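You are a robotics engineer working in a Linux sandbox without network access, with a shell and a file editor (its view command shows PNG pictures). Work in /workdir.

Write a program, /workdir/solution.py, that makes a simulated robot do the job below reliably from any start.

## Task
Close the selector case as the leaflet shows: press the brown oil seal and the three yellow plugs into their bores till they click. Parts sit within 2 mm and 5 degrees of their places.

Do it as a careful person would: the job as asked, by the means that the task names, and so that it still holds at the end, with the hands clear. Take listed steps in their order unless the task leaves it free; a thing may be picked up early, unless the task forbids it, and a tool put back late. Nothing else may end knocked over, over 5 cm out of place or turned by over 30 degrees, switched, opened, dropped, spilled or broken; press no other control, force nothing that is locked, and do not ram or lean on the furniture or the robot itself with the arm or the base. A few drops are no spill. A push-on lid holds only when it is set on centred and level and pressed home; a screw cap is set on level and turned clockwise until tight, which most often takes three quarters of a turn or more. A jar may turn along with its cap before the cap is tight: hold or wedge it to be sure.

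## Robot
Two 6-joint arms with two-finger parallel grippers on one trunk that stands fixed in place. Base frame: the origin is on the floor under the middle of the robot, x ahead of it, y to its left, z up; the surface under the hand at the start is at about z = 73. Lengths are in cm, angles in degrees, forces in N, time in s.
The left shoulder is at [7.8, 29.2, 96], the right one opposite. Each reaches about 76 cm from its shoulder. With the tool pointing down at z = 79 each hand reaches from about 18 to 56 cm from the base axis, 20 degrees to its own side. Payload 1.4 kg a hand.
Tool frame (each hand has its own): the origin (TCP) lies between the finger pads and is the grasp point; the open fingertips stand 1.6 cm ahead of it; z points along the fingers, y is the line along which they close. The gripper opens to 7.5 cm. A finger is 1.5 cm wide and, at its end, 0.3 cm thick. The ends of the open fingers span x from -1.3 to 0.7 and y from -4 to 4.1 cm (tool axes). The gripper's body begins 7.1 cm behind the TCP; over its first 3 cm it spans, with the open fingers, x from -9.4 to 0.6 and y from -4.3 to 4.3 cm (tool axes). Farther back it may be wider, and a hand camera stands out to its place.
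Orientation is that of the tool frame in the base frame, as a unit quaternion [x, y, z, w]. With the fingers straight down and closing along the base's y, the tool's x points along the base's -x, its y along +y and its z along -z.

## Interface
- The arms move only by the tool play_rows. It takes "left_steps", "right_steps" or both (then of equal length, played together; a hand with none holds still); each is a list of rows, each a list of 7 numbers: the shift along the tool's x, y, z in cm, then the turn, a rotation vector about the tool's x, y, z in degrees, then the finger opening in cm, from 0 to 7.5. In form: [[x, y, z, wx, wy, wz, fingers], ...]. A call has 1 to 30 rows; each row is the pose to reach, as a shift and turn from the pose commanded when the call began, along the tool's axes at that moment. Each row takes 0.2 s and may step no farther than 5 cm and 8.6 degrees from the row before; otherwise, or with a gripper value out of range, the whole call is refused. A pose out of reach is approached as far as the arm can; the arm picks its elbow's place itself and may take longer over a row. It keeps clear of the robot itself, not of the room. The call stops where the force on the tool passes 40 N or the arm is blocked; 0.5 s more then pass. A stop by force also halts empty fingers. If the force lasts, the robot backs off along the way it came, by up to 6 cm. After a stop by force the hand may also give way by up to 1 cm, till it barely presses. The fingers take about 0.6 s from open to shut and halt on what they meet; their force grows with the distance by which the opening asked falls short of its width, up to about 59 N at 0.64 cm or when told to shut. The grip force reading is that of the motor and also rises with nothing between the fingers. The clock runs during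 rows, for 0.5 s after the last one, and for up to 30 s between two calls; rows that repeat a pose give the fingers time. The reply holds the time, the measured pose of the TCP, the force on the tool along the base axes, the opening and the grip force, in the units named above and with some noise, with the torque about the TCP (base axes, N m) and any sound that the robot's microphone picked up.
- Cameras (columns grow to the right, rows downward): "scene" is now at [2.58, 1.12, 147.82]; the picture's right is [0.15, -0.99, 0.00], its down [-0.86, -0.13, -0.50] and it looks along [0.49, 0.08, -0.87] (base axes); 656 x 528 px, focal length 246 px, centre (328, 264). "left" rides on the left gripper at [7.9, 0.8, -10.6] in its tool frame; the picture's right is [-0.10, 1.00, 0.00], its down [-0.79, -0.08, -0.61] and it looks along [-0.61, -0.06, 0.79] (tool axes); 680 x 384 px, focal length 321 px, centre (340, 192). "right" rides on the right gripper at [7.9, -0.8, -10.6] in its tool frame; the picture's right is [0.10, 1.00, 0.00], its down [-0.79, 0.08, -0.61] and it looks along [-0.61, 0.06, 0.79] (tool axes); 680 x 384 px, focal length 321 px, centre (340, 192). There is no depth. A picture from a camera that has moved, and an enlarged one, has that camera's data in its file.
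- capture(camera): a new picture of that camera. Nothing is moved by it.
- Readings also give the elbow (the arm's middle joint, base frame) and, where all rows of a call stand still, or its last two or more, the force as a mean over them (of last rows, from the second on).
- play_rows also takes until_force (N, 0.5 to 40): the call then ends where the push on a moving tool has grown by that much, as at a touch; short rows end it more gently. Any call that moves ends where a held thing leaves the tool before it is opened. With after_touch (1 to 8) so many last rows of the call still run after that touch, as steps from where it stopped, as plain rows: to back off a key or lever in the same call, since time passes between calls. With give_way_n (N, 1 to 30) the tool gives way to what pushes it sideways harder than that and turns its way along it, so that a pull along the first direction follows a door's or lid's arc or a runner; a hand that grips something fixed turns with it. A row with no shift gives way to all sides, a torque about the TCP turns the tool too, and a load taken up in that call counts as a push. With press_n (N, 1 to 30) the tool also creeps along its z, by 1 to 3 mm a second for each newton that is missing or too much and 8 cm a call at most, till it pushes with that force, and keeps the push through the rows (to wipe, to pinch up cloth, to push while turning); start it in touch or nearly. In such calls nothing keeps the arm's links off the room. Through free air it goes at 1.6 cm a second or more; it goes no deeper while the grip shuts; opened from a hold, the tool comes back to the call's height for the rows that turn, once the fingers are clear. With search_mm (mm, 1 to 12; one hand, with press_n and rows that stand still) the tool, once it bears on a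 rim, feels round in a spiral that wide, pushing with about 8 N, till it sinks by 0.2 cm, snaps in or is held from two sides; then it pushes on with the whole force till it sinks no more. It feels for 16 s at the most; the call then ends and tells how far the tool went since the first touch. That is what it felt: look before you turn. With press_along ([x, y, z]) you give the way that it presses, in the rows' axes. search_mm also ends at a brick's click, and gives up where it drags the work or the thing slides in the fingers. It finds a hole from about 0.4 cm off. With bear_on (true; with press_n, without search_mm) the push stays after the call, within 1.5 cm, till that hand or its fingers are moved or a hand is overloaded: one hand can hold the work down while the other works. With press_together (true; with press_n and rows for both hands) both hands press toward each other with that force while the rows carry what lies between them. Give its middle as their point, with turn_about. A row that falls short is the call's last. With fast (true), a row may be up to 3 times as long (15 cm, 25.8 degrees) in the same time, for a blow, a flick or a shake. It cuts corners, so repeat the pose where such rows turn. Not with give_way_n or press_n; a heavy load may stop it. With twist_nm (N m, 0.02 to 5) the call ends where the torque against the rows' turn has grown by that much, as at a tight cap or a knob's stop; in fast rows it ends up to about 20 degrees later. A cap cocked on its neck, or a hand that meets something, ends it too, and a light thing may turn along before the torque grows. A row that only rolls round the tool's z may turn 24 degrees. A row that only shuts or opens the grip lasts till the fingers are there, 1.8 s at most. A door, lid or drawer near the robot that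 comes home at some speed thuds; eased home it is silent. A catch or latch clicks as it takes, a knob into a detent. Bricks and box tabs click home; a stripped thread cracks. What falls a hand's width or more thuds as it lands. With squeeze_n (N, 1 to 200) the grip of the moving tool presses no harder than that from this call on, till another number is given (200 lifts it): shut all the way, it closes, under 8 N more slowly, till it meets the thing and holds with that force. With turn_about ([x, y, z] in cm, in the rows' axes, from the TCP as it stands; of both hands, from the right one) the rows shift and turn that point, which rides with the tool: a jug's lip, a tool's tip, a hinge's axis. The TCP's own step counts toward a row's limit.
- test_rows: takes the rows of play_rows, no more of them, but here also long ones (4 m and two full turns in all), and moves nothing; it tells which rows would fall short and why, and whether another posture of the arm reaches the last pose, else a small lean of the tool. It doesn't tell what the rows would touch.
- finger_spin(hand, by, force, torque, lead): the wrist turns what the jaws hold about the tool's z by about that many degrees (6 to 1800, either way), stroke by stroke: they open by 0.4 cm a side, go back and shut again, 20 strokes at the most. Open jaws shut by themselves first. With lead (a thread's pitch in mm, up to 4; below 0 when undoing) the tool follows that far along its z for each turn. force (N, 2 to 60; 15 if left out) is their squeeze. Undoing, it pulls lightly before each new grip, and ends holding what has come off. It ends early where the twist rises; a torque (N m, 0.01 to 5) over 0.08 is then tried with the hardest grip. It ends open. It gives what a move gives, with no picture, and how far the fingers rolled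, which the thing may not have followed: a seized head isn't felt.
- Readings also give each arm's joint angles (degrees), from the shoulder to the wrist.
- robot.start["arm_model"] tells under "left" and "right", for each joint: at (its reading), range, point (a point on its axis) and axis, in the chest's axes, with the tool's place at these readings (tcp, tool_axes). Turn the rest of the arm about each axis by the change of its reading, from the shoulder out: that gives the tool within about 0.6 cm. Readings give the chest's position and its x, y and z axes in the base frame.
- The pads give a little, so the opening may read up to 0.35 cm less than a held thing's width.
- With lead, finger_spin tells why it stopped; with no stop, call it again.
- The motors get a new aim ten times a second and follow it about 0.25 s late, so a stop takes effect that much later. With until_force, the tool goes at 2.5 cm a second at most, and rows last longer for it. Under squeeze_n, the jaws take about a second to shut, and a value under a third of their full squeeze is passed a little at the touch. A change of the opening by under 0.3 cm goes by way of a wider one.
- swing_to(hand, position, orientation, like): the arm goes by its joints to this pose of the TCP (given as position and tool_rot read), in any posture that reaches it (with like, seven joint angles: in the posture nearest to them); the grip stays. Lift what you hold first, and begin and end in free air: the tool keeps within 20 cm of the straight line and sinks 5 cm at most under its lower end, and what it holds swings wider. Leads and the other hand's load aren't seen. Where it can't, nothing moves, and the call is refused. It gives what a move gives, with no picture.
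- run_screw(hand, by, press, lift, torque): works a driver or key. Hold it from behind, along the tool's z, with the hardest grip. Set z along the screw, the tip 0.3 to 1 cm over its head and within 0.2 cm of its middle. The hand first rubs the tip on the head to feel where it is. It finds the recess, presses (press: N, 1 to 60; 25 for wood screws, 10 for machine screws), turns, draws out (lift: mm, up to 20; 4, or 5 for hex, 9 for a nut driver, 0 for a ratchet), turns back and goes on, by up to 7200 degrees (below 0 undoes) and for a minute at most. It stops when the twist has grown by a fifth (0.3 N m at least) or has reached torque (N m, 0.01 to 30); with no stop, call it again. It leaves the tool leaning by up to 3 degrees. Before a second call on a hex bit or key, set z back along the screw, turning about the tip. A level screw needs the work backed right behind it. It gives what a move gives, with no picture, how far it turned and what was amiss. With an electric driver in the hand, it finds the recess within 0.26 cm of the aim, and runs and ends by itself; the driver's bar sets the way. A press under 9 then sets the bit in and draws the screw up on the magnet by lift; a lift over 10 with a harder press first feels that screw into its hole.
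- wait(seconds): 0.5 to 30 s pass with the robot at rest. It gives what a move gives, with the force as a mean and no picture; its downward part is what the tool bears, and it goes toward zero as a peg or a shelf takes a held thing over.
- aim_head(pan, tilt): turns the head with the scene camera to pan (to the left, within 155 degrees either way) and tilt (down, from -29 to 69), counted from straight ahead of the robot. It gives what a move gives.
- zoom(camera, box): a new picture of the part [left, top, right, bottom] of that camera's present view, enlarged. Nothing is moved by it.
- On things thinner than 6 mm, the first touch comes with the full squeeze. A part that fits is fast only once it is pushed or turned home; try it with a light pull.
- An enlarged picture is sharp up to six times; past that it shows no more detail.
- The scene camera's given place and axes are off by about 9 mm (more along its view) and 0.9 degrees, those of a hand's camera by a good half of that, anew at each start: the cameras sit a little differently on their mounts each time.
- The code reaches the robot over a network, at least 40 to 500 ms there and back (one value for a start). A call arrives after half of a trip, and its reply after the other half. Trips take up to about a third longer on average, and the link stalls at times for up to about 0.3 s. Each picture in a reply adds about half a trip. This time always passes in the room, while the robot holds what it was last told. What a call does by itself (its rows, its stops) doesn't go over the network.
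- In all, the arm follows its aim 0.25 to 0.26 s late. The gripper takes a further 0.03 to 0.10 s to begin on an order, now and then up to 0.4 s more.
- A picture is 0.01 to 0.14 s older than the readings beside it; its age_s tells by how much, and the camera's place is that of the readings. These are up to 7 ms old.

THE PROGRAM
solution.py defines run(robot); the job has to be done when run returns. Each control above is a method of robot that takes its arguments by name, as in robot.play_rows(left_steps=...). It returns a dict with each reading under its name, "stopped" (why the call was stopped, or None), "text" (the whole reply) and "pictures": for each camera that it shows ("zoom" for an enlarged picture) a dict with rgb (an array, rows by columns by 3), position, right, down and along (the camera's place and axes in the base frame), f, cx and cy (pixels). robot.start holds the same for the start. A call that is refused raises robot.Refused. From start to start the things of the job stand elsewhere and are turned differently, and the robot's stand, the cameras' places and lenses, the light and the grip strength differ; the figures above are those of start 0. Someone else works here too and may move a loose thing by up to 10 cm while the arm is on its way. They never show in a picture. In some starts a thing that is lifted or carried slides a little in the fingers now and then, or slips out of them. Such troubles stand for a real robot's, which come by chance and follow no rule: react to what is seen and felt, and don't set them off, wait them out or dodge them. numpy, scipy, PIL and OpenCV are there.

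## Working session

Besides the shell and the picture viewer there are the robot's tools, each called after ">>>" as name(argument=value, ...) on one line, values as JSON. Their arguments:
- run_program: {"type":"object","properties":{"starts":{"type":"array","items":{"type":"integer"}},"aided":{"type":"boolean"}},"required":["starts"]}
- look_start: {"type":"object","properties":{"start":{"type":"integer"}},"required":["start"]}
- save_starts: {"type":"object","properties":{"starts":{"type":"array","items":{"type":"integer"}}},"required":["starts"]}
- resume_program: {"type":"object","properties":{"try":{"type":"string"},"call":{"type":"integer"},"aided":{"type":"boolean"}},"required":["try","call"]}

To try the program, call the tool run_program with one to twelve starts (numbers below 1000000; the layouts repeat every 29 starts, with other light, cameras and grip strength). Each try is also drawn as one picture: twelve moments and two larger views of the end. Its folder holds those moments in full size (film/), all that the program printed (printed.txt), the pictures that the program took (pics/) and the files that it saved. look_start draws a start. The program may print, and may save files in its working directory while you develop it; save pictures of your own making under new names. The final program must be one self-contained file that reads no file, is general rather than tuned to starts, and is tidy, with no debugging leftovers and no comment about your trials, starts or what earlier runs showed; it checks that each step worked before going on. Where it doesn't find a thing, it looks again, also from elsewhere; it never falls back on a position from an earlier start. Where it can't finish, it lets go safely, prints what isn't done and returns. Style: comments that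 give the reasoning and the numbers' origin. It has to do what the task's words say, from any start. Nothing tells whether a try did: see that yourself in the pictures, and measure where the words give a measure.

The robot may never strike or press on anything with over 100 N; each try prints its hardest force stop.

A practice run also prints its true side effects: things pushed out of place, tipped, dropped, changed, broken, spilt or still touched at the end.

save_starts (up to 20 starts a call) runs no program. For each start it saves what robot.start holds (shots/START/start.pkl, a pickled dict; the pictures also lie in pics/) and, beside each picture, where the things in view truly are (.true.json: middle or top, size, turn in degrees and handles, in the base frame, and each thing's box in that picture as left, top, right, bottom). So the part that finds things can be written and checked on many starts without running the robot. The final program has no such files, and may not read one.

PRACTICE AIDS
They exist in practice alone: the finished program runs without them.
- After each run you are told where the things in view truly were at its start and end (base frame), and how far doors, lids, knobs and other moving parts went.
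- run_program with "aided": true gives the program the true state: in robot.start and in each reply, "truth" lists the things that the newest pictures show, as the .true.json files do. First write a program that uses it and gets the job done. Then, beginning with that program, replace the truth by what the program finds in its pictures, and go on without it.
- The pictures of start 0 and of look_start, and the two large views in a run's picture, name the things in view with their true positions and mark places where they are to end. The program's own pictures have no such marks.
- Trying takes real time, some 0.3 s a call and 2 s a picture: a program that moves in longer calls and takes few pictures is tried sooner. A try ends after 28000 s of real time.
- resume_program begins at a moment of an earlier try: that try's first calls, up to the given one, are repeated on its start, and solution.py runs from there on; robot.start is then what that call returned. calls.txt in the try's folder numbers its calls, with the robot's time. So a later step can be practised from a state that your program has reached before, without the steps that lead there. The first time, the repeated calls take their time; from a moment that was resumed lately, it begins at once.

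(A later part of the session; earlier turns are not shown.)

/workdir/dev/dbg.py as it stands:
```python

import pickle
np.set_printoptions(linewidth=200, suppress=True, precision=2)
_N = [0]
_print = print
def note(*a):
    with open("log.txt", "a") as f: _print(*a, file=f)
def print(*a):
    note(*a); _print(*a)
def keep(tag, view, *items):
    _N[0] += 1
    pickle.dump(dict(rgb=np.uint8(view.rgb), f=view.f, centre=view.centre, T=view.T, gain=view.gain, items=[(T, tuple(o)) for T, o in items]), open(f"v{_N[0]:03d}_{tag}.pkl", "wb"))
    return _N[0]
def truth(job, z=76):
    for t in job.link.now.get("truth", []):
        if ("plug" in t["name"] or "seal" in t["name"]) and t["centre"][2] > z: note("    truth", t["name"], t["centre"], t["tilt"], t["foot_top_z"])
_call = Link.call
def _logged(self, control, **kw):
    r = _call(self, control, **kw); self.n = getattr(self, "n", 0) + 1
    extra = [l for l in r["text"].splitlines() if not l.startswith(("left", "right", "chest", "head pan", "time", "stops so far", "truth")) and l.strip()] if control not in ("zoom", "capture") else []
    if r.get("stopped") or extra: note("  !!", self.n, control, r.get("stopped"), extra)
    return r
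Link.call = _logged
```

```bash
cd /workdir; echo 42; sed -n '/== narrow plug near/,$p' runs/026_start42/log.txt | grep -v truth | cut -c1-150 | head -64; echo 30;  sed -n '/== wide/,/width/p' runs/026_start30/log.txt | grep -v "truth\|narrow" | cut -c1-150; echo 15;  sed -n '/== wide/,/width/p' runs/026_start15/log.txt | grep -v "truth\|narrow" | cut -c1-150
```

```text
42
== narrow plug near t=224
scene 80 narrow plug 0.93 0.12 [22.23 26.22 74.8 ] in case [ -2.42 -19.66  -5.8 ]
plan left h -83 lean 26 aside 0.0 direct cost 2.5 gap 2.2 elbow 162
  part 81 0.94 0.13 [22.38 26.05 74.91] [-0.96  1.96] in tool [ 0.32 -0.28 14.46] [-22.53  -1.08 -52.67]
  part 82 0.97 0.13 [21.85 26.23 74.75] [-0.38  2.13] in tool [ 1.74 -0.37  3.11] [-25.75   0.24 -51.18]
  grasp err [0.36 0.35 2.54] F [-0.1  1.4  4.2] elbow 160
  part 83 0.98 0.15 [21.9  26.27 74.78] [-0.46  2.17] in tool [ 1.59 -0.43  2.92] [-26.7    1.18 -50.68]
  grasp err [0.26 0.35 2.3 ] F [-0.8  0.7  5. ] elbow 161
  part 84 0.97 0.12 [21.87 26.27 74.74] [-0.48  2.05] in tool [ 1.47 -0.64  2.59] [-27.24   1.39 -50.39]
  grasp err [0.29 0.56 1.96] F [0.2 2.5 4.1] elbow 161
  part 85 0.97 0.13 [21.87 26.28 74.77] [-0.46  2.04] in tool [ 1.54 -0.57  2.69] [-27.1    1.35 -50.47]
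  grasp err [0.31 0.49 2.09] F [0.2 2.3 3.7] elbow 161
  part 86 0.98 0.13 [21.9  26.3  74.78] [-0.52  2.07] in tool [ 1.52 -0.54  2.86] [-27.08   1.27 -50.48]
  grasp err [0.2  0.46 2.22] F [-0.4  3.   3.9] elbow 161
  part 87 0.98 0.12 [21.89 26.29 74.75] [-0.54  2.06] in tool [ 1.54 -0.56  2.93] [-27.03   1.48 -50.5 ]
  grasp err [0.2  0.47 2.29] F [0.4 2.9 4.6] elbow 161
  part 88 0.99 0.12 [21.9  26.26 74.76] [-0.55  2.1 ] in tool [ 1.47 -0.62  2.87] [-26.78   1.35 -50.63]
  grasp err [0.18 0.53 2.21] F [-0.8  2.5  3.9] elbow 161
TROUBLE the fingers did not come to rest around the narrow plug
scene 90 narrow plug 0.93 0.11 [22.23 26.22 74.81] in case [ -2.42 -19.66  -5.8 ]
plan left h -68 lean 18 aside 0.0 direct cost 2.8 gap 2.0 elbow 163
  part 91 0.93 0.12 [22.25 25.93 74.83] [-1.13  1.72] in tool [-1.18 -0.45 14.86] [-14.75  -1.09 -55.35]
  part 92 0.97 0.14 [21.73 26.28 74.67] [-0.34  1.67] in tool [ 1.53 -0.47  2.54] [-18.69   1.14 -54.15]
  grasp err [0.64 0.41 1.88] F [-0.8  0.9  4.7] elbow 163
  part 93 0.96 0.13 [21.68 26.18 74.7 ] [-0.23  1.87] in tool [ 1.84 -0.43  3.31] [-20.5    0.22 -53.5 ]
  grasp err [0.53 0.42 2.73] F [0.1 2.6 3.9] elbow 162
  part 94 0.97 0.13 [21.82 26.24 74.73] [-0.49  1.83] in tool [ 2.01 -0.56  3.61] [-20.6    0.59 -53.46]
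  grasp err [0.55 0.52 3.08] F [-0.2  2.2  3.8] elbow 162
  part 95 0.96 0.14 [21.66 26.15 74.73] [-0.2  1.9] in tool [ 1.91 -0.1   4.02] [-20.99  -0.59 -53.31]
  grasp err [0.27 0.17 3.4 ] F [0.3 2.1 3.5] elbow 162
  part 96 0.96 0.11 [21.6  26.14 74.73] [-0.1   1.93] in tool [ 2.17 -0.12  4.34] [-21.2   -0.22 -53.23]
  grasp err [0.36 0.16 3.81] F [0.3 1.6 3.6] elbow 161
  part 97 0.95 0.12 [21.72 26.13 74.73] [-0.35  1.89] in tool [ 2.34 -0.12  4.7 ] [-21.52  -0.26 -53.1 ]
  grasp err [0.33 0.16 4.2 ] F [0.2 2.4 3. ] elbow 161
  part 98 0.96 0.12 [21.75 26.16 74.75] [-0.39  1.81] in tool [ 2.54 -0.35  4.97] [-22.13   0.56 -52.84]
  grasp err [0.35 0.3  4.54] F [0.  2.5 3.8] elbow 161
TROUBLE the fingers did not come to rest around the narrow plug
scene 100 narrow plug 0.94 0.11 [22.24 26.22 74.78] in case [ -2.42 -19.66  -5.8 ]
plan left h 82 lean 26 aside 0.0 direct cost 3.3 gap 2.1 elbow 158
TROUBLE a pose is out of reach
scene 102 narrow plug 0.94 0.12 [22.24 26.23 74.75] in case [ -2.42 -19.66  -5.8 ]
plan left h -88 lean 26 aside 0.0 direct cost 3.7 gap 2.4 elbow 160
  part 103 0.94 0.12 [22.3  26.05 74.9 ] [-0.79  2.15] in tool [ 0.28 -0.22 14.44] [-22.25  -1.37 -52.78]
  part 104 0.97 0.15 [21.79 26.26 74.8 ] [-0.27  2.3 ] in tool [ 1.57 -0.02  3.2 ] [-25.52   1.67 -51.27]
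  grasp err [ 0.17 -0.1   2.53] F [-0.4  2.1  3.5] elbow 161
  part 105 0.97 0.11 [21.67 26.19 74.8 ] [-0.08  2.41] in tool [ 2.   -0.03  3.18] [-27.35   1.48 -50.33]
  grasp err [ 0.42 -0.08  2.73] F [-0.5  2.4  4.4] elbow 160
  part 106 0.00 9.00 [21.67 26.19 74.8 ] [-0.08  2.41] in tool [ 10.54 -13.53   9.83] [-40.36  12.94 -38.55]
WARN part 106 0.00
  part 107 0.00 9.00 [21.67 26.19 74.8 ] [-0.08  2.41] in tool [ 10.54 -13.53   9.83] [-40.36  12.94 -38.55]
WARN part 107 0.00
TROUBLE the left camera does not show the narrow plug where it should be
scene 109 narrow plug 0.93 0.12 [22.24 26.23 74.75] in case [ -2.42 -19.66  -5.8 ]
plan left h -68 lean 18 aside 0.0 direct cost 3.8 gap 2.0 elbow 163
  part 110 0.96 0.09 [22.25 25.93 74.83] [-0.91  1.85] in tool [-1.19 -0.51 14.81] [-14.69  -0.85 -55.37]
  part 111 0.96 0.13 [21.86 26.21 74.73] [-0.46  1.87] in tool [ 1.83 -0.26  3.95] [-19.     0.87 -54.05]
  grasp err [0.37 0.21 3.3 ] F [ 5.7  1.  -1.9] elbow 162
  part 112 0.95 0.10 [21.8  26.21 74.72] [-0.42  1.98] in tool [2.24 0.25 4.33] [-20.09  -0.9  -53.65]
  grasp err [ 0.51 -0.18  3.82] F [ 5.1  1.2 -1.5] elbow 161
  part 113 0.97 0.11 [21.92 26.28 74.75] [-0.66  1.62] in tool [ 2.03 -0.5   4.88] [-19.7    0.44 -53.8 ]
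  grasp err [0.17 0.46 4.26] F [ 3.9 -0.1 -1.5] elbow 160
  part 114 0.96 0.12 [21.94 26.23 74.75] [-0.72  1.74] in tool [ 2.02 -0.82  5.55] [-19.39   0.98 -53.91]
  grasp err [-0.07  0.72  4.87] F [ 3.6  0.4 -2.1] elbow 160
  part 115 0.95 0.10 [21.96 26.18 74.75] [-0.58  1.65] in tool [ 2.15 -1.13  6.37] [-19.36   1.35 -53.91]
30
== wide plug wide t=113
scene 32 wide plug 0.94 0.22 [66.8  -8.63 74.26] in case [ 3.29 12.99 -5.8 ]
plan right h 35 lean 38 aside 1.4 direct cost 7.7 gap 2.1 elbow 31
  fingers 0.84
  case 38 1.00 0.18 shift [-0.59 -0.97  0.45] twist [ 1.52 -1.22  2.74] elbow 80
  case 39 0.99 0.17 shift [-0.59 -0.97  0.45] twist [ 1.52 -1.23  2.72] elbow 80
  part 40 0.95 0.18 [66.42 -8.01 74.76] [-0.58 -1.21] in tool [-1.14  0.78 15.72] [-26.96  -1.18 -50.54]
TROUBLE a pose is out of reach
scene 41 wide plug 0.94 0.22 [66.79 -8.63 74.28] in case [ 3.29 12.99 -5.8 ]
plan right h 40 lean 42 aside 0.0  cost 13.4 gap 1.4 elbow 35
  part 47 0.94 0.18 [66.41 -7.96 74.88] [-0.6  -1.57] in tool [-0.67  0.49 15.77] [-27.23  -1.46 -50.39]
  part 48 0.85 0.17 [66.6  -8.26 74.61] [-0.88 -1.07] in tool [ 1.61 -0.48  2.54] [-38.62   0.5  -42.32]
  grasp err [0.16 0.44 2.03] F [-1.3 -1.2  3.3] elbow 38
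  part 49 0.94 0.19 [66.63 -8.26 74.61] [-0.58 -1.03] in tool [-0.32 -0.11  1.13] [-38.1    0.16 -42.79]
  grasp err [-0.25  0.12 -0.32] F [-2.7 -1.2  3.5] elbow 37
  part 50 0.95 0.20 [66.6  -8.27 74.6 ] [-0.51 -1.06] in tool [ 0.33 -0.    1.21] [-38.65  -0.06 -42.3 ]
  grasp err [0.16 0.   0.17] F [ 2.  -0.4  2.6] elbow 36
  part 51 0.96 0.23 [66.65 -8.25 74.63] [-0.56 -1.03] in tool [-0.4  -0.16  0.97] [-37.95   0.3  -42.92]
  grasp err [-0.2   0.16 -0.48] F [-2.7 -1.5  2.7] elbow 35
  part 52 0.95 0.22 [66.61 -8.27 74.62] [-0.51 -1.06] in tool [0.21 0.01 1.22] [-38.33  -0.13 -42.59]
  grasp err [ 0.07 -0.01  0.11] F [ 1.4 -0.2  2.2] elbow 35
  width 3.21 55.0
15
== wide plug wide t=109
scene 43 wide plug 0.90 0.19 [71.04 24.81 74.46] in case [-28.   16.4  -5.8]
plan left h -5 lean 38 aside 0.0 direct cost 5.1 gap 7.9 elbow 32
  part 49 0.89 0.14 [71.01 24.04 74.47] [-0.59 -0.05] in tool [ 2.13 -1.56 15.31] [-29.08   0.2  -49.37]
  part 50 0.90 0.12 [71.26 24.   74.32] [-0.16 -0.15] in tool [1.08 0.04 2.69] [-35.81  -0.08 -44.73]
  grasp err [-0.22 -0.04  1.79] F [ 0.9 -0.2  3.1] elbow 32
  part 51 0.95 0.17 [71.58 23.97 74.32] [-0.44 -0.16] in tool [-0.33 -0.05  1.28] [-34.89   0.1  -45.45]
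  grasp err [-0.41  0.05 -0.16] F [-0.3  0.9  3.5] elbow 25
  part 52 0.91 0.19 [71.95 23.92 74.33] [-0.48 -0.15] in tool [-1.01 -0.07  1.09] [-34.51   0.12 -45.73]
  grasp err [-0.83  0.08 -0.73] F [-4.2  1.8  2.3] elbow 22
TROUBLE a pose is out of reach
scene 53 wide plug 0.90 0.19 [71.05 24.82 74.44] in case [-28.    16.41  -5.8 ]
plan left h -5 lean 38 aside 0.0 direct cost 6.1 gap 7.9 elbow 32
  part 59 0.88 0.17 [71.06 23.99 74.46] [-0.54  0.  ] in tool [ 1.64 -1.5  15.03] [-28.68   0.16 -49.6 ]
  part 60 0.89 0.12 [71.31 24.   74.33] [-0.05 -0.23] in tool [1.63 0.02 2.87] [-36.29  -0.23 -44.34]
  grasp err [ 0.07 -0.02  2.28] F [1.5 1.4 2.6] elbow 29
  part 61 0.89 0.18 [71.85 23.94 74.36] [-0.44 -0.12] in tool [-1.08 -0.02  1.12] [-34.21  -0.1  -45.96]
  grasp err [-0.9   0.03 -0.73] F [-1.3  1.   2.6] elbow 22
TROUBLE a pose is out of reach
scene 62 wide plug 0.90 0.20 [71.02 24.81 74.47] in case [-28.   16.4  -5.8]
plan left h 10 lean 46 aside 0.0  cost 6.5 gap 7.8 elbow 55
  part 68 0.89 0.17 [71.01 24.47 74.46] [-0.62 -1.2 ] in tool [ 1.17 -0.44 15.69] [-28.42  -2.01 -49.71]
  part 69 0.97 0.15 [71.21 24.09 74.22] [-0.54 -0.95] in tool [ 1.82 -0.28  2.47] [-41.62  -0.03 -39.38]
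  grasp err [0.27 0.25 2.13] F [-1.6  1.4  2.7] elbow 53
  part 70 0.77 0.25 [71.34 24.07 74.25] [-0.44 -1.02] in tool [-0.84 -0.12  1.14] [-40.42   0.44 -40.61]
  grasp err [-0.56  0.13 -0.68] F [-13.5   2.4   3.9] elbow 53
  part 71 0.82 0.29 [71.36 24.07 74.25] [-0.47 -0.98] in tool [-0.7  -0.17  1.11] [-40.51   0.3  -40.52]
  grasp err [-0.43  0.17 -0.61] F [-14.7   2.4   4. ] elbow 52
  part 72 0.85 0.20 [71.32 24.04 74.24] [-0.62 -0.93] in tool [-0.03 -0.04  1.18] [-41.03   0.09 -39.99]
  grasp err [-0.03  0.04 -0.1 ] F [-11.7   2.6   4.3] elbow 52
  width 3.22 53.0
```

```bash
cd /workdir; ls; ls src dev; wc -l src/*.py; cat dev/mk.sh dev/sum.sh
```

```text
dev
pics
runs
shots
solution.py
src
src_v1
src_v2
start0
dev:
ba.py
ba0.pkl
ba1.pkl
ba2.py
ba3.py
cases.pkl
dbg.py
e1.py
e2.py
e3.py
e4.py
e5.py
e6.py
ed.py
fing.py
kin.py
lay.pkl
lib.py
mk.sh
mont.py
parts0.py
pk.py
rob0.py
show.py
slides.py
sum.sh
t1.py
t10.py
t11.py
t12.py
t13.py
t14.py
t15.py
t16.py
t17.py
t18.py
t2.py
t3.py
t4.py
t5.py
t6.py
t7.py
t8.py
t9.py
vis0.py
x1.py
x2.py
x3.py
x4.py

src:
a_geo.py
b_vis.py
c_models.py
d_find.py
e_arm.py
f_plan.py
g_job.py
   77 src/a_geo.py
  199 src/b_vis.py
   87 src/c_models.py
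   48 src/d_find.py
  225 src/e_arm.py
   73 src/f_plan.py
  434 src/g_job.py
 1143 total
#!/bin/bash
# dev build: with debug lines; "mk.sh final": without
cd /workdir
if [ "$1" = final ]; then cat src/[a-z]_*.py | grep -v '#DBG' > solution.py; else cat src/[a-z]_*.py dev/dbg.py $1 > solution.py; fi
python -c "import solution"
#!/bin/bash
# only what is unusual
for d in /workdir/runs/$1_start*; do echo -n "${d##*_} "; grep "TROUBLE\|!!\|^==\|NOT DONE\|END\|rim press\|Error\|Traceback\|WARN\|press 7" $d/log.txt | sed "s/play_rows None \['heard: snap'\]/SNAP/; s/^  !! [0-9]* SNAP/S/; s/^ press 7/p/; s/^ rim press /r/; s/^== .* \(\w*\) t=.*/=\1/; s/END \[.*\]/END/" | cut -c1-200 | tr '\n' ' '; echo; done
```

```bash
cd /workdir; cat src/a_geo.py src/e_arm.py
```

```text
import math
from collections import namedtuple
from functools import cache
from itertools import product

import cv2
import numpy as np
from scipy.ndimage import map_coordinates, maximum_filter
from scipy.spatial.transform import Rotation

UP = np.array([0.0, 0.0, 1.0])


def unit(v):
    v = np.asarray(v, float)
    return v / np.linalg.norm(v, axis=-1, keepdims=True)


def rot(degrees):
    return cv2.Rodrigues(np.radians(np.asarray(degrees, float)))[0]


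def rotvec(R):
    return np.degrees(Rotation.from_matrix(R).as_rotvec())


def turn_between(a, b):
    """The shortest rotation that takes direction a to direction b."""
    axis = np.cross(a, b)
    size = np.linalg.norm(axis)
    return rot(axis / max(size, 1e-9) * math.degrees(math.atan2(size, a @ b)))


def angle_between(a, b):
    return math.degrees(math.atan2(np.linalg.norm(np.cross(a, b)), a @ b))


def nearest_rotation(M):
    u, _, vt = np.linalg.svd(np.asarray(M, float))
    return u @ vt


def pose(R, p):
    T = np.eye(4)
    T[:3, :3], T[:3, 3] = R, p
    return T


def inv(T):
    return pose(T[:3, :3].T, -T[:3, :3].T @ T[:3, 3])


def apply(T, points):
    return np.asarray(points, float) @ T[:3, :3].T + T[:3, 3]


def shifted(T, by):
    return pose(T[:3, :3], T[:3, 3] + by)


def upright(point):
    return pose(np.eye(3), point)


def at_height(eye, point, z):
    """Where the line of sight from `eye` through `point` has the height z."""
    return eye + (point - eye) * (z - eye[2]) / (point[2] - eye[2])


def levelled(T, eye, z):
    """A thing seen at T, put level and at the height z, which is known better than the camera's place."""
    return pose(turn_between(T[:3, 2], UP) @ T[:3, :3], at_height(eye, T[:3, 3], z))


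def tool_axes(heading, lean):
    """The fingers lean from straight down toward `heading`, and close level."""
    return rot([0, 0, heading]) @ rot([0, -lean, 0]) @ np.diag([-1.0, 1.0, -1.0])


class Trouble(Exception):
    """A step did not work; the message tells what was seen or felt."""


class Link:
    """The robot, its newest readings, and each camera's colour cast."""

    def __init__(self, robot):
        self.robot, self.now = robot, dict(robot.start)
        self.snaps = self.pops = 0
        self.gain = {name: View.of(picture).gain for name, picture in robot.start["pictures"].items()}

    def call(self, control, **arguments):
        try:
            reply = getattr(self.robot, control)(**arguments)
        except self.robot.Refused as refusal:
            raise Trouble(f"{control} was refused: {refusal}") from None
        self.now.update(reply)
        heard = " ".join(line for line in reply["text"].splitlines() if line.startswith("heard"))
        self.snaps += heard.count("snap") + heard.count("click")
        self.pops += heard.count("pop")
        return reply

    def capture(self, camera):
        return View.of(self.call("capture", camera=camera)["pictures"][camera], self.gain[camera])

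    def zoom(self, camera, size, middle, times):
        half = size / np.clip(times, 1, 6) / 2
        middle = np.clip(middle, half, size - half)
        box = [int(round(x)) for x in (*(middle - half), *(middle + half))]
        return View.of(self.call("zoom", camera=camera, box=box)["pictures"]["zoom"], self.gain[camera])


class Kinematics:
    JOINTS = [0, 1, 3, 4, 5, 6]  # the model lists a seventh joint, which can't move

    def __init__(self, start, side):
        model = start["arm_model"][side]
        chest = pose(nearest_rotation(np.array(start["chest axes"]).T), start["chest position"])
        self.at = np.array(model["at"])[self.JOINTS]
        self.limits = np.array(model["range"])[self.JOINTS]
        self.points = apply(chest, np.array(model["point"])[self.JOINTS])
        self.axes = unit(np.array(model["axis"])[self.JOINTS] @ chest[:3, :3].T)
        self.tool = chest @ pose(nearest_rotation(np.array(model["tool_axes"]).T), model["tcp"])

    def forward(self, q):
        """The tool's pose, and its shift and turn (cm, degrees) for a degree of each joint."""
        T, points, axes = np.eye(4), [], []
        for axis, point, angle in zip(self.axes, self.points, q - self.at):
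            points.append(apply(T, point))
            axes.append(T[:3, :3] @ axis)
            R = rot(axis * angle)
            T = T @ pose(R, point - R @ point)
        T = T @ self.tool
        return T, np.c_[np.radians(np.cross(axes, T[:3, 3] - points)), axes].T

    def solve(self, goal, q):
        """The joint angles near q that reach the goal, or None."""
        weight = np.repeat([1, 1 / 3], 3)  # three degrees count as a centimetre
        for _ in range(16):
            T, J = self.forward(q)
            miss = weight * np.r_[goal[:3, 3] - T[:3, 3], rotvec(goal[:3, :3] @ T[:3, :3].T)]
            if np.linalg.norm(miss) < 0.003:
                return q
            J = weight[:, None] * J
            step = J.T @ np.linalg.solve(J @ J.T + 1e-4 * np.eye(6), miss)
            q = np.clip(q + step * min(1, 20 / np.abs(step).max()), *self.limits.T)
        return None


class Arm:
    """One arm. Poses are true ones, in the frame of the survey, unless they are called read."""

    def __init__(self, link, side):
        self.link, self.side = link, side
        self.kin = Kinematics(link.robot.start, side)
        self.base = self.kin.points[0]
        self.opening, self.parked, self.calibrated = 7.5, False, False
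        self.held = None  # the pose in the tool of the part that it holds
        self.shift, self.twist = np.zeros(3), np.eye(3)  # true against read: place, and turn in the tool
        self.command = self.read
        # Friction leaves each joint this far behind its aim, moving up and moving down (degrees).
        self.lag = {1: np.array([0.45, 1.65, 0.75, 1.2, 1.0, 0.9]), -1: -np.array([0.45, 2.2, 1.0, 1.3, 1.0, 0.9])}
        self.lens = View.of(link.robot.start["pictures"][side])
        self.mount = inv(self.read) @ self.lens.T

    def reading(self, name):
        return np.array(self.link.now[f"{self.side}_{name}"])

    @property
    def read(self):
        """The pose by the motors; joint angles and position together make up for their rounding."""
        return self.kin.forward(self.q)[0]

    @property
    def q(self):
        q = self.reading("joint angles")[Kinematics.JOINTS]
        T, J = self.kin.forward(q)
        return q + J[:3].T @ np.linalg.solve(J[:3] @ J[:3].T + 1e-3 * np.eye(3), self.reading("position") - T[:3, 3])

    @property
    def T(self):
        read = self.read
        return pose(read[:3, :3] @ self.twist, read[:3, 3] + self.shift)

    def as_read(self, T):
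        return pose(T[:3, :3] @ self.twist.T, T[:3, 3] - self.shift)

    def correct(self, T):
        """The hand was seen to stand at T."""
        read = self.read
        self.shift, self.twist = T[:3, 3] - read[:3, 3], read[:3, :3].T @ T[:3, :3]

    def bearing(self, point):
        return math.degrees(math.atan2(point[1] - self.base[1], point[0] - self.base[0]))

    def joints_for(self, T):
        return self.kin.solve(self.as_read(T), np.array([self.bearing(T[:3, 3]), 45.0, 70, 35, 90, 0]))

    def strain(self, T):
        """0 where T is reached at ease, rising as the elbow straightens, infinite out of reach.

        The elbow is straight at 14 degrees; near there the arm sways and its force reading blows up."""
        q = self.joints_for(T)
        if q is None or q[2] < 30 or np.any(np.abs(q - self.kin.limits.T) < 4):
            return math.inf
        return max(0, 58 - q[2]) / 8

    def drawn_in(self, T):
        """T, brought as little nearer to the shoulder as reaching it takes."""
        inward = unit((self.base - T[:3, 3]) * [1, 1, 0])
        for cm in range(25):
            if self.strain(shifted(T, cm * inward)) < 3:
                return shifted(T, cm * inward)
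        raise Trouble("a pose is out of reach")

    def play(self, commands, **options):
        """Command these read poses one after the other, with rows put between where a step is too long."""
        rows, last = [], self.command
        for T in commands:
            D = inv(last) @ T
            move, turn = D[:3, 3], rotvec(D[:3, :3])
            n = max(1, math.ceil(np.linalg.norm(move) / 3), math.ceil(np.linalg.norm(turn) / 6))
            rows += [last @ pose(rot(turn * k / n), move * k / n) for k in range(1, n + 1)]
            last = T
        for k in range(0, len(rows), 30):
            steps = [inv(self.command) @ T for T in rows[k:k + 30]]
            steps = [[*map(float, D[:3, 3]), *map(float, rotvec(D[:3, :3])), self.opening] for D in steps]
            reply = self.link.call("play_rows", **{f"{self.side}_steps": steps}, **options)
            self.command = self.read if reply["stopped"] else rows[k:k + 30][-1]
            self.check(reply)

    def swing(self, T):
        """Go to T by the joints. Being absolute, this also makes the command known again after a press or stop."""
        read, q = self.as_read(T), self.joints_for(T)
        if q is None:
            raise Trouble("a pose is out of reach")
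        reply = self.link.call("swing_to", hand=self.side, position=read[:3, 3].tolist(), like=np.insert(q, 2, 0).tolist(),
                               orientation=Rotation.from_matrix(read[:3, :3]).as_quat().tolist())
        self.command, self.parked = self.read if reply["stopped"] else read, False
        self.check(reply)
        self.link.call("wait", seconds=0.7)

    def check(self, reply):
        if reply["stopped"]:
            raise Trouble(f"the {self.side} arm was stopped: {reply['stopped']}")

    def move(self, *poses):
        """Along straight lines; friction leaves it up to 2 cm short."""
        commands = [self.as_read(T) for T in poses]
        self.play(commands + commands[-1:])

    def rise_to(self, z):
        """Straight up. After a push the command lies below the tool, and friction takes up 2 cm more."""
        for _ in range(3):
            if self.T[2, 3] < z - 0.5:
                self.play([shifted(self.command, (z + 1.5 - self.T[2, 3]) * UP)] * 2)

    def press(self, force, seconds=2.4, **options):
        down = (self.command[:3, :3].T @ self.read[:3, :3] @ self.T[:3, :3].T @ -UP).tolist()
        self.play([self.command] * int(seconds * 5), press_n=force, press_along=down, **options)

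    def grip(self, opening, **options):
        self.opening = float(opening)
        self.play([self.command] * 4, **options)

    def holds(self, part):
        """Shut pads give by about 0.17 cm."""
        return self.opening == 0 and abs(self.reading("width") - 2 * part.radius + 0.17) < 0.3

    def settle_at(self, T):
        """Come down on T with a run-up of every joint."""
        target = self.joints_for(T)
        if target is None:
            raise Trouble("a pose is out of reach")
        J = self.kin.forward(target)[1]
        sinking = np.linalg.solve(J.T @ J + 1e-4 * np.eye(6), -J[2])
        way = np.where(sinking < -0.1, -1, 1)
        lag, backing = (np.where(w > 0, self.lag[1], self.lag[-1]) for w in (way, -way))
        run = way * np.maximum(np.abs(1.2 * sinking), [0.8, 1, 1, 1.2, 1.2, 1.2])
        aims = [target - run + backing] * 3 + [target + lag - run * k / 6 for k in (6, 5, 4, 3, 2, 1, 0, 0, 0)]
        self.play([self.kin.forward(aim)[0] for aim in aims])
        behind = target + lag - self.q
        for w in (1, -1):
            self.lag[w] += np.where(way == w, 0.4 * (behind - lag), 0)

    def look(self, at=None, half=None):
        """A picture of the hand camera; enlarged to `half` cm above and below the point `at` (camera frame)."""
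        if self.q[2] < 38:
            self.link.call("wait", seconds=2)
        if at is None:
            view = self.link.capture(self.side)
        else:
            view = self.link.zoom(self.side, self.lens.size, self.lens.project(at), self.lens.size[1] / 2 / self.lens.f * at[2] / half)
        view.T = self.T @ self.mount
        return view

    def find_own_fingers(self):
        fit = search(self.look(), variants(inv(self.mount), (0.92, 0.96, 1, 1.04, 1.08)), finger_outline(7.5), 45, (1, 0.7))
        note("  fingers %.2f" % fit.share) #DBG
        if fit.share > 0.5:
            self.mount = inv(fit.T)
        return fit.share > 0.5
```

```bash
cd /workdir; cat src/f_plan.py; sed -n 1,330p src/g_job.py
```

```text
def beads(*corners, radius=0.3):
    """Spheres (x, y, z, radius) strung along a line, 1.2 cm apart at most."""
    corners = np.array(corners, float)
    pieces = [np.linspace(a, b, int(np.linalg.norm(b - a) / 1.2) + 2) for a, b in zip(corners, corners[1:])]
    return np.insert(np.concatenate(pieces), 3, radius, axis=1)


FINGER = np.r_[beads((0.35, 0.1, 1.35), (0.35, 0.5, -1), (0.35, 1.8, -4), (0.35, 2.2, -5.9)),
               beads((-0.3, 0.1, 1.35), (-1.5, 0.3, 0.1), (-3.1, 0.8, -3), (-7.5, 2.2, -5.9))]
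BODY = np.r_[beads((0.3, 3.7, -7.4), (0.3, -3.7, -7.4), (-9.1, -4, -7.4), (-9.1, 4, -7.4), (0.3, 3.7, -7.4)),
             beads((-4.4, 0, -11), (-4.4, 0, -18), radius=3.3)]


def hand_spheres(arm, opening):
    """The hand as spheres in the tool frame, with the camera, its stalk and its line of sight to the fingertips."""
    eye, camera = arm.mount[:3, 3], apply(arm.mount, [0, 0, -1.4])
    return np.concatenate([(FINGER + [0, opening / 2, 0, 0]) * [1, side, 1, 1] for side in (-1, 1)] + [
        BODY, [[*camera, 1.8]], beads(camera, (-1.5, 0, -12), radius=0.7), beads(eye, (0, 0, 1), radius=0)])


class Room:
    """What the hand must keep clear of, as boxes (frame, low corner, high corner)."""

    def __init__(self, case, leaflet):
        self.case, self.leaflet = case, leaflet
        table = -CASE_HEIGHT
        self.boxes = [(case, (-9.2, -4.7, table), (9.0, 4.35, 0)),
                      (case, (-12.6, -7.9, table), (11.5, 7.7, table + 1)),  # its plate
                      (case, (-99, -99, table), (-43, 99, 15)),  # the next job's fixture
                      (case, (43, -99, table), (99, 99, 99)),  # the wall
                      (np.eye(4), (-8, -41, 86), (15, 41, 100))]  # the robot's own shelf and shoulders
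        if leaflet is not None:
            self.boxes.append((leaflet @ pose(rot([-LEAFLET_LEAN, 0, 0]), [0, 0, 0]), (-21, 0, 0), (21, 10, 31)))

    def standing(self, eye, seen, part):
        """Where the top of a part that was seen at `seen` is: on the case, on its plate or on the table."""
        places = [at_height(eye, seen, TABLE_Z + part.height)]
        for frame, low, high in self.boxes[:2]:
            top = at_height(eye, seen, frame[2, 3] + high[2] + part.height)
            local = apply(inv(frame), top)[:2]
            if np.all((low[:2] < local) & (local < high[:2])):
                places = [top] + places * (high[2] == 0)  # a look over the case may end behind it
        return min(places, key=lambda top: np.linalg.norm(top - seen))

    def clearance(self, T, spheres, things=(), boxes=None):
        """The least gap between the hand at T and the room; `things` are parts, as (part, pose)."""
        points, radii, gaps = apply(T, spheres[:, :3]), spheres[:, 3], []
        for frame, low, high in self.boxes if boxes is None else boxes:
            local = apply(inv(frame), points)
            out = np.maximum(np.array(low) - local, local - high)
            gaps.append(np.linalg.norm(np.maximum(out, 0), axis=1) + np.minimum(out.max(1), 0) - radii)
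        for part, W in things:
            local = points - W[:3, 3]
            out = np.c_[np.hypot(local[:, 0], local[:, 1]) - part.radius, local[:, 2]]
            gaps.append(np.linalg.norm(np.maximum(out, 0), axis=1) - radii)
        return np.concatenate(gaps).min()


def grasp_pose(top, depth, heading, lean, aside=0):
    """The hand's pose whose pads reach `depth` below the point `top`, which lies `aside` of their middle."""
    R = tool_axes(heading, lean)
    # The pads' lowest corner is their front one when leaning forward, else their back one.
    corner = np.array([np.interp(lean, (-10, 15), (-0.3, 0.45)), aside, 1.6])
    return pose(R, top - (depth - 0.2 * abs(math.sin(math.radians(lean)))) * UP - R @ corner)


def holding(held, top, heading):
    """The hand's pose that has the part it holds (pose `held` in the tool) upright with its top at `top`."""
    R = tool_axes(heading, math.degrees(math.atan2(-held[0, 2], -held[2, 2])))
    R = turn_between(R @ held[:3, 2], UP) @ R
    return pose(R, top - R @ held[:3, 3])


class Grasp(namedtuple("Grasp", "cost arm part W heading lean aside direct")):
    """How to take the part at W; `direct` tells whether it can go into its bore as it is then held."""

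    @property
    def goal(self):
        standing = pose(turn_between(UP, self.W[:3, 2]), self.W[:3, 3])
        return standing @ grasp_pose(np.zeros(3), self.part.grip, self.heading, self.lean, self.aside)

    @property
    def opening(self):
        return min(7.5, 2 * (self.part.radius + abs(self.aside) + 1))


STEPS = [(SEAL, "seal"), (WIDE, "wide"), (NARROW, "far"), (NARROW, "near")]


class Job:
    def __init__(self, robot):
        self.link = Link(robot)
        self.arms = [Arm(self.link, side) for side in ("left", "right")]
        self.heading = robot.start["head pan, tilt"][0]
        self.lens = View.of(robot.start["pictures"]["scene"])
        self.head_mount = np.eye(4)
        self.loose = []  # (part, pose of its top)
        self.fitted = {}  # the part in each bore
        self.case = self.room = self.arm = None

    # ---- Looking with the head

    def park(self, arm):
        if not arm.parked:
            heading = self.heading if arm.base[1] * self.heading < 0 else self.heading / 3
            arm.swing(pose(tool_axes(heading, 35), np.r_[arm.base[:2], 110] + 23 * rot([0, 0, heading])[:, 0]))
            arm.parked = True

    def scene(self, middle, f):
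        view = self.link.zoom("scene", self.lens.size, middle, f / self.lens.f)
        view.T = view.T @ self.head_mount
        return view

    def overview(self, turn=0):
        if abs(self.link.now["head pan, tilt"][0] - self.heading - turn) + abs(self.link.now["head pan, tilt"][1] - 57) > 1:
            self.link.call("aim_head", pan=self.heading + turn, tilt=57)
        return self.scene(self.lens.size / 2, 560)

    def find_work(self):
        for turn in (0, -30, 30, -60, 60):
            view = self.overview(turn)
            fit = find_case(view, self.heading + turn)
            if fit.share > 0.6:
                break
        else:
            raise Trouble("the selector case was not found")
        self.heading += turn
        self.case = levelled(view.T @ fit.T, view.T[:3, 3], TABLE_Z + CASE_HEIGHT)
        self.head_mount = inv(view.T) @ self.case @ inv(fit.T)
        view.T = view.T @ self.head_mount
        fit = find_leaflet(view, self.case)
        note("leaflet %.2f" % fit.share, (inv(self.case) @ fit.T)[:3, 3], "case", self.case[:3, 3], rotvec(self.case[:3, :3])) #DBG
        self.room = Room(self.case, levelled(fit.T, view.T[:3, 3], TABLE_Z) if fit.share > 0.3 else None)

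    def bore(self, name):
        return apply(self.case, [*BORES[name][:2], 0])

    def seat(self, part, bore):
        return upright(self.bore(bore) + (part.height - part.depth) * UP)

    def seated(self):
        return [(part, self.seat(part, bore)) for bore, part in self.fitted.items()]

    def parts_in(self, view, closer):
        """The loose parts in a view; `closer` takes an enlarged picture of a point (camera frame)."""
        found, eye, seated = [], view.T[:3, 3], [part_solid(*thing) for thing in self.seated()]
        for layer, spot in coloured_spots(painted_over(view, seated), self.case):
            if self.room.leaflet is not None and apply(inv(self.room.leaflet), spot)[1] > 0:
                continue  # a drawing of a part
            near = painted_over(closer(apply(inv(view.T), spot)), seated)
            T = inv(near.T) @ upright(spot)
            for part in [part for part in (SEAL, WIDE, NARROW) if part.layer == layer]:
                fit = fit_part(near, part, T, 2.4 * near.f / T[2, 3], 1)
                seen = (near.T @ fit.T)[:3, 3]
                top = self.room.standing(eye, seen, part)
                n = keep("scene", near, (fit.T, part_outline(part, fit.T))) #DBG
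                known = any(np.linalg.norm(top - W[:3, 3]) < 2 for _, W in found + self.seated())
                # The two sizes of plug are told apart by the distance at which each would fit.
                if fit.share > 0.5 and np.linalg.norm(seen - top) < 0.06 * T[2, 3] and not known:
                    found.append((part, upright(top)))
                    note("scene", n, part.name, "%.2f %.2f" % fit[1:], seen, "in case", apply(inv(self.case), top)) #DBG
        return found

    def views(self):
        """Pictures of the table, each with a way to enlarge a point of it: from the head, then from the hands."""
        def closer(at):
            return self.scene(self.lens.project(at), 6 * self.lens.f)

        for turn in (0, -25, 25):
            yield self.overview(turn), closer
        for arm in sorted(self.arms, key=lambda arm: np.linalg.norm(arm.base - self.case[:3, 3])):
            self.calibrate(arm)
            for turn, distance in ((0, 48), (-30, 40), (30, 40), (0, 28)):
                heading = arm.bearing(self.case[:3, 3]) + turn
                T = pose(tool_axes(heading, 0), np.r_[arm.base[:2], 100] + distance * rot([0, 0, heading])[:, 0])
                if arm.strain(T) < 3 and self.room.clearance(T, hand_spheres(arm, 7.5)) > 4:
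                    arm.swing(T)
                    yield arm.look(), lambda at: arm.look(at, 5)
            yield self.overview(), closer  # with this arm out of its usual place
            self.park(arm)

    def find_loose(self, part):
        for view, closer in self.views():
            self.loose = self.parts_in(view, closer)
            if any(kind is part for kind, _ in self.loose):
                for arm in self.arms:
                    self.park(arm)
                return
        raise Trouble(f"no loose {part.name} was found")

    # ---- Looking with a hand

    def see_case(self, arm, held=()):
        """Correct the arm's pose by the case. A big correction is believed only when a second look bears it out."""
        for _ in range(4):
            view = arm.look()
            T = inv(view.T) @ self.case
            fit = search(view, variants(T, (0.94, 1, 1.06)), CASE, 30, (1, 2))
            if fit.share < 0.5:
                wider = search(view, variants(T, (0.8, 0.9, 1, 1.11, 1.24), (-6, 0, 6)), CASE, 100, (3, 5))
                fit = max(fit, wider, key=lambda fit: fit.share)
            solids = [part_solid(part, fit.T @ inv(self.case) @ W) for part, W in self.seated()]
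            solids += [part_solid(part, inv(arm.mount) @ T) for part, T in held]
            solids += finger_solids(arm.reading("width"), inv(arm.mount))
            fit = refine(view, fit.T, only(CASE, ~covered(view, fit.T, CASE, solids)), (1, 2), (3, 2, 2))
            n = keep("case", view, (fit.T, CASE)) #DBG
            if fit.share > 0.5:
                before = arm.T
                arm.correct(self.case @ inv(fit.T) @ inv(arm.mount))
                note("  case", n, "%.2f %.2f" % fit[1:], "shift", arm.shift, "twist", rotvec(arm.twist), "elbow %.0f" % arm.q[2]) #DBG
                change = inv(before) @ arm.T
                if np.linalg.norm(change[:3, 3]) < 0.8 and np.linalg.norm(rotvec(change[:3, :3])) < 1.5:
                    return
            else: note("WARN case", n, "%.2f" % fit.share) #DBG
            self.link.call("wait", seconds=1.5)
        raise Trouble(f"the {arm.side} camera does not show the case")

    def see_part(self, arm, part, W, doubt, tilt=3):
        """The pose of a part that should be within `doubt` cm of W."""
        in_bore = any(np.linalg.norm((W[:3, 3] - self.bore(bore))[:2]) < 0.3 for bore in BORES)
        sunk = np.clip(self.case[2, 3] + part.height - W[2, 3], 0, part.depth) * in_bore
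        for doubt in (doubt, 1.6 * doubt):
            camera = inv(arm.T @ arm.mount)
            T = camera @ W
            view = arm.look(T[:3, 3], part.radius + 0.6 + doubt)
            neighbours = [part_solid(kind, camera @ other) for kind, other in self.seated()
                          if np.linalg.norm((other - W)[:2, 3]) > 1]
            fit = fit_part(view, part, T, doubt * view.f / T[2, 3], tilt, sunk, neighbours)
            n = keep("part", view, (fit.T, part_outline(part, fit.T, sunk))) #DBG
            note("  part", n, "%.2f %.2f" % fit[1:], (view.T @ fit.T)[:3, 3], np.degrees((view.T @ fit.T)[:2, 2]), "in tool", (arm.mount @ fit.T)[:3, 3], np.degrees((arm.mount @ fit.T)[:3, 2])) #DBG
            if fit.share > 0.45 and abs((view.T @ fit.T - W)[2, 3]) < 1 + doubt / 4:
                return view.T @ fit.T
            note("WARN part", n, "%.2f" % fit.share) #DBG
        raise Trouble(f"the {arm.side} camera does not show the {part.name} where it should be")

    def see_held(self, arm, part):
        """Things slide in the fingers, so the part's pose in the tool is measured anew each time."""
        if not arm.holds(part):
            raise Trouble(f"the {part.name} is not between the fingers")
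        arm.held = inv(arm.T) @ self.see_part(arm, part, arm.T @ arm.held, 0.8, 8)

    def offset(self, W, part, bore):
        """The part's foot against its bore's mouth: how far aside, how deep, and its tilt."""
        off = apply(W, [0, 0, -part.height]) - self.bore(bore)
        note("  offset", off, "tilt %.1f" % angle_between(W[:3, 2], UP), "clicks", self.link.snaps - self.link.pops, "F", self.link.now["left_ft_force"], self.link.now["right_ft_force"]) #DBG
        return np.hypot(*off[:2]), -off[2], angle_between(W[:3, 2], UP)

    def see_held_at(self, arm, part, bore):
        self.see_case(arm, held=[(part, arm.held)])
        self.see_held(arm, part)
        return self.offset(arm.T @ arm.held, part, bore)

    def hold_over(self, arm, point, up, back):
        heading = arm.bearing(point)
        arm.swing(arm.drawn_in(pose(tool_axes(heading, 22), point + rot([0, 0, heading]) @ [-back, 0, up])))

    def calibrate(self, arm):
        if not arm.calibrated:
            found = arm.find_own_fingers()
            self.hold_over(arm, self.case[:3, 3], 12, 8)
            if not (found or arm.find_own_fingers()):
                raise Trouble(f"the {arm.side} camera does not show its fingers")
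            self.see_case(arm)
            arm.calibrated = True

    # ---- Planning

    def heading_for(self, arm, part, held, top, others):
        """The cost and heading with which the arm best sets down what it holds with its top at `top`."""
        others = [(kind, W) for kind, W in others if np.linalg.norm((W[:3, 3] - top)[:2]) > 1]
        on_case, best = top[2] > self.case[2, 3], (math.inf, None)
        hand = hand_spheres(arm, 2 * part.radius + 0.6)
        for turn in (0, -15, 15, -30, 30, -45, 45):
            T = holding(held, top, arm.bearing(top) + turn)
            gap = self.room.clearance(T, hand, others, self.room.boxes[int(on_case):])
            if gap > (0.3 if on_case else 2) and abs(turn) / 30 < best[0]:
                cost = abs(turn) / 30 + max(arm.strain(shifted(T, dz * UP)) for dz in (-1.3, 2.7))
                best = min(best, (cost, arm.bearing(top) + turn), key=lambda option: option[0])
        return best

    def plan(self, part, W, bore, tried):
        """The best grasp for the part at W, or None."""
        top = W[:3, 3]
        others = [thing for thing in self.loose + self.seated() if thing[1] is not W]

        @cache
        def onward(arm, lean):
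            held = inv(grasp_pose(top, part.grip, 0, lean)) @ upright(top)
            return self.heading_for(arm, part, held, self.seat(part, bore)[:3, 3], others)[0] if 5 < lean < 40 else math.inf

        options, most = [], 3.15 - part.radius  # wide open, the nearer finger still has 0.6 cm to spare
        for arm, lean, turn, aside in product(self.arms, range(-30, 51, 4), range(-120, 121, 5), (0, -most, most)):
            distance, heading = np.linalg.norm((top - arm.base)[:2]), arm.bearing(top) + turn
            if distance < 58 + 0.3 * lean * math.cos(math.radians(turn)):
                cost = abs(lean - 26) / 10 + abs(turn) / 30 + distance / 100 + 2 * bool(aside)
                cost += sum(old.arm is arm and abs(old.heading - heading) < 15 for old in tried)
                options.append(Grasp(cost, arm, part, W, heading, lean, aside, True))
        best, least = None, math.inf
        for grasp in sorted(options, key=lambda grasp: grasp.cost):
            if grasp.cost > least:
                break
            hand, T = hand_spheres(grasp.arm, grasp.opening), grasp.goal
            gap = self.room.clearance(T, np.r_[hand, hand + [*3 * T[2, :3], 0], hand + [*8 * T[2, :3], 0]], others)
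            cost = grasp.cost + 6 * max(0, 2 - gap)
            if gap > 0.1 and cost < least:
                cost += min(onward(grasp.arm, grasp.lean), 3) + grasp.arm.strain(T)
                if cost < least:
                    best, least = grasp._replace(cost=cost, direct=onward(grasp.arm, grasp.lean) < 3), cost
                    bgap = gap #DBG
        if best: note("plan", best.arm.side, "h %.0f lean %d aside %.1f" % best[4:7], "direct" * int(best.direct), "cost %.1f gap %.1f elbow %.0f" % (best.cost, bgap, best.arm.joints_for(best.goal)[2])) #DBG
        return best

    # ---- Handling

    def approach(self, part, bore, tried):
        """Find the part, choose a grasp, and bring that hand's camera over it."""
        self.find_loose(part)
        grasps = [self.plan(part, W, bore, tried) for kind, W in self.loose if kind is part]
        grasp = min(filter(None, grasps), key=lambda grasp: grasp.cost, default=None)
        if not grasp:
            raise Trouble(f"no grasp reaches the {part.name}")
        confirmed = any(np.linalg.norm(old.W - grasp.W) < 1 for old in tried)
        tried.append(grasp)
        self.loose = [thing for thing in self.loose if thing[1] is not grasp.W]
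        arm = self.arm = grasp.arm
        self.calibrate(arm)
        arm.grip(grasp.opening)
        T = grasp._replace(lean=min(grasp.lean, 30), aside=0).goal
        arm.swing(arm.drawn_in(shifted(T, 6 * unit((T @ arm.mount - grasp.W)[:3, 3]) + 9 * UP)))
        W = self.see_part(arm, part, grasp.W, 3)
        if np.linalg.norm((W - grasp.W)[:3, 3]) > 3 and not confirmed:
            raise Trouble(f"the {part.name} has been moved")
        return grasp._replace(W=W)

    def pick(self, grasp):
        arm, part = grasp.arm, grasp.part
        arm.move(*(arm.drawn_in(shifted(grasp.goal, dz * UP)) for dz in (8, 3)))
        arm.settle_at(shifted(grasp.goal, 1.5 * UP))
        for tries in range(7):
            grasp = grasp._replace(W=self.see_part(arm, part, grasp.W, 1.5))
            miss = rot([0, 0, -grasp.heading]) @ (arm.T - grasp.goal)[:3, 3]
            note("  grasp err", miss, "F", arm.reading("ft_force"), "elbow %.0f" % arm.q[2]) #DBG
            if np.all(np.abs(miss) < np.array([0.2, 0.3, 0.12]) * (1 if tries < 4 else 1.6)):
                break
            arm.settle_at(grasp.goal)
        else:
            raise Trouble(f"the fingers did not come to rest around the {part.name}")
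        arm.held = inv(arm.T) @ grasp.W
        arm.held[1, 3] = 0  # the fingers push it to their middle
        arm.grip(0)
        note("  width", arm.reading("width"), arm.reading("finger_force")) #DBG
        self.see_held(arm, part)
        rise = self.case[2, 3] + 7 + part.height - grasp.W[2, 3]
        arm.move(*(arm.drawn_in(shifted(grasp.goal, dz * UP)) for dz in (3, rise / 2 + 1.5, rise)))
        self.see_held(arm, part)

    def release(self, arm, part):
        """The sprung arm is unloaded first, or it would jump as the fingers open."""
        arm.press(2, 1.6)
        arm.grip(2 * part.radius + 0.8)
        arm.rise_to(arm.T[2, 3] + 3)

    def put_down(self, arm, part):
        """On a free spot of the table in front of the case, where either hand can take it at ease."""
        spots = [apply(self.case, [x, y, part.height - CASE_HEIGHT]) for x in range(-24, 25, 4) for y in (-14, -18)]
        for top in sorted(spots, key=lambda top: abs(np.linalg.norm((top - arm.base)[:2]) - 42) + abs(top[1]) / 3):
            cost, heading = self.heading_for(arm, part, arm.held, top, self.loose)
            if cost < 2 and all(np.linalg.norm(W[:3, 3] - top) > 8 for _, W in self.loose):
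                break
        else:
            raise Trouble("no free spot is in reach")
        arm.swing(arm.drawn_in(holding(arm.held, top + 13 * UP, heading)))
        arm.move(holding(arm.held, top + 3 * UP, heading))
        arm.settle_at(holding(arm.held, top + UP, heading))
        self.release(arm, part)

    def insert(self, arm, part, bore):
        _, heading = self.heading_for(arm, part, arm.held, self.seat(part, bore)[:3, 3], self.seated())
        if heading is None:
            raise Trouble(f"the {part.name} can't be brought to its bore as it is held")

        def over(gap):
            return holding(arm.held, self.bore(bore) + (part.height + gap) * UP, heading)

        for attempt in range(4):
            arm.swing(arm.drawn_in(over(6.5)))
            self.see_held(arm, part)
            arm.settle_at(over(1.5))
            self.see_held_at(arm, part, bore)
            self.link.snaps = self.link.pops = 0
            for tries in range(8):
                arm.settle_at(over(0.4))
                aside, depth, tilt = self.see_held_at(arm, part, bore)
                if aside < 0.08 + 0.01 * tries and tilt < 1.5 + 0.2 * tries and depth > -0.7:
                    break
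            note(" press 7") #DBG
            arm.press(7, **({"search_mm": 3} if attempt else {}))
            if not self.link.snaps and self.see_held_at(arm, part, bore)[0] < 0.2:
                note(" press 16") #DBG
                arm.press(16 if attempt < 2 else 24)
            truth(self) #DBG
```

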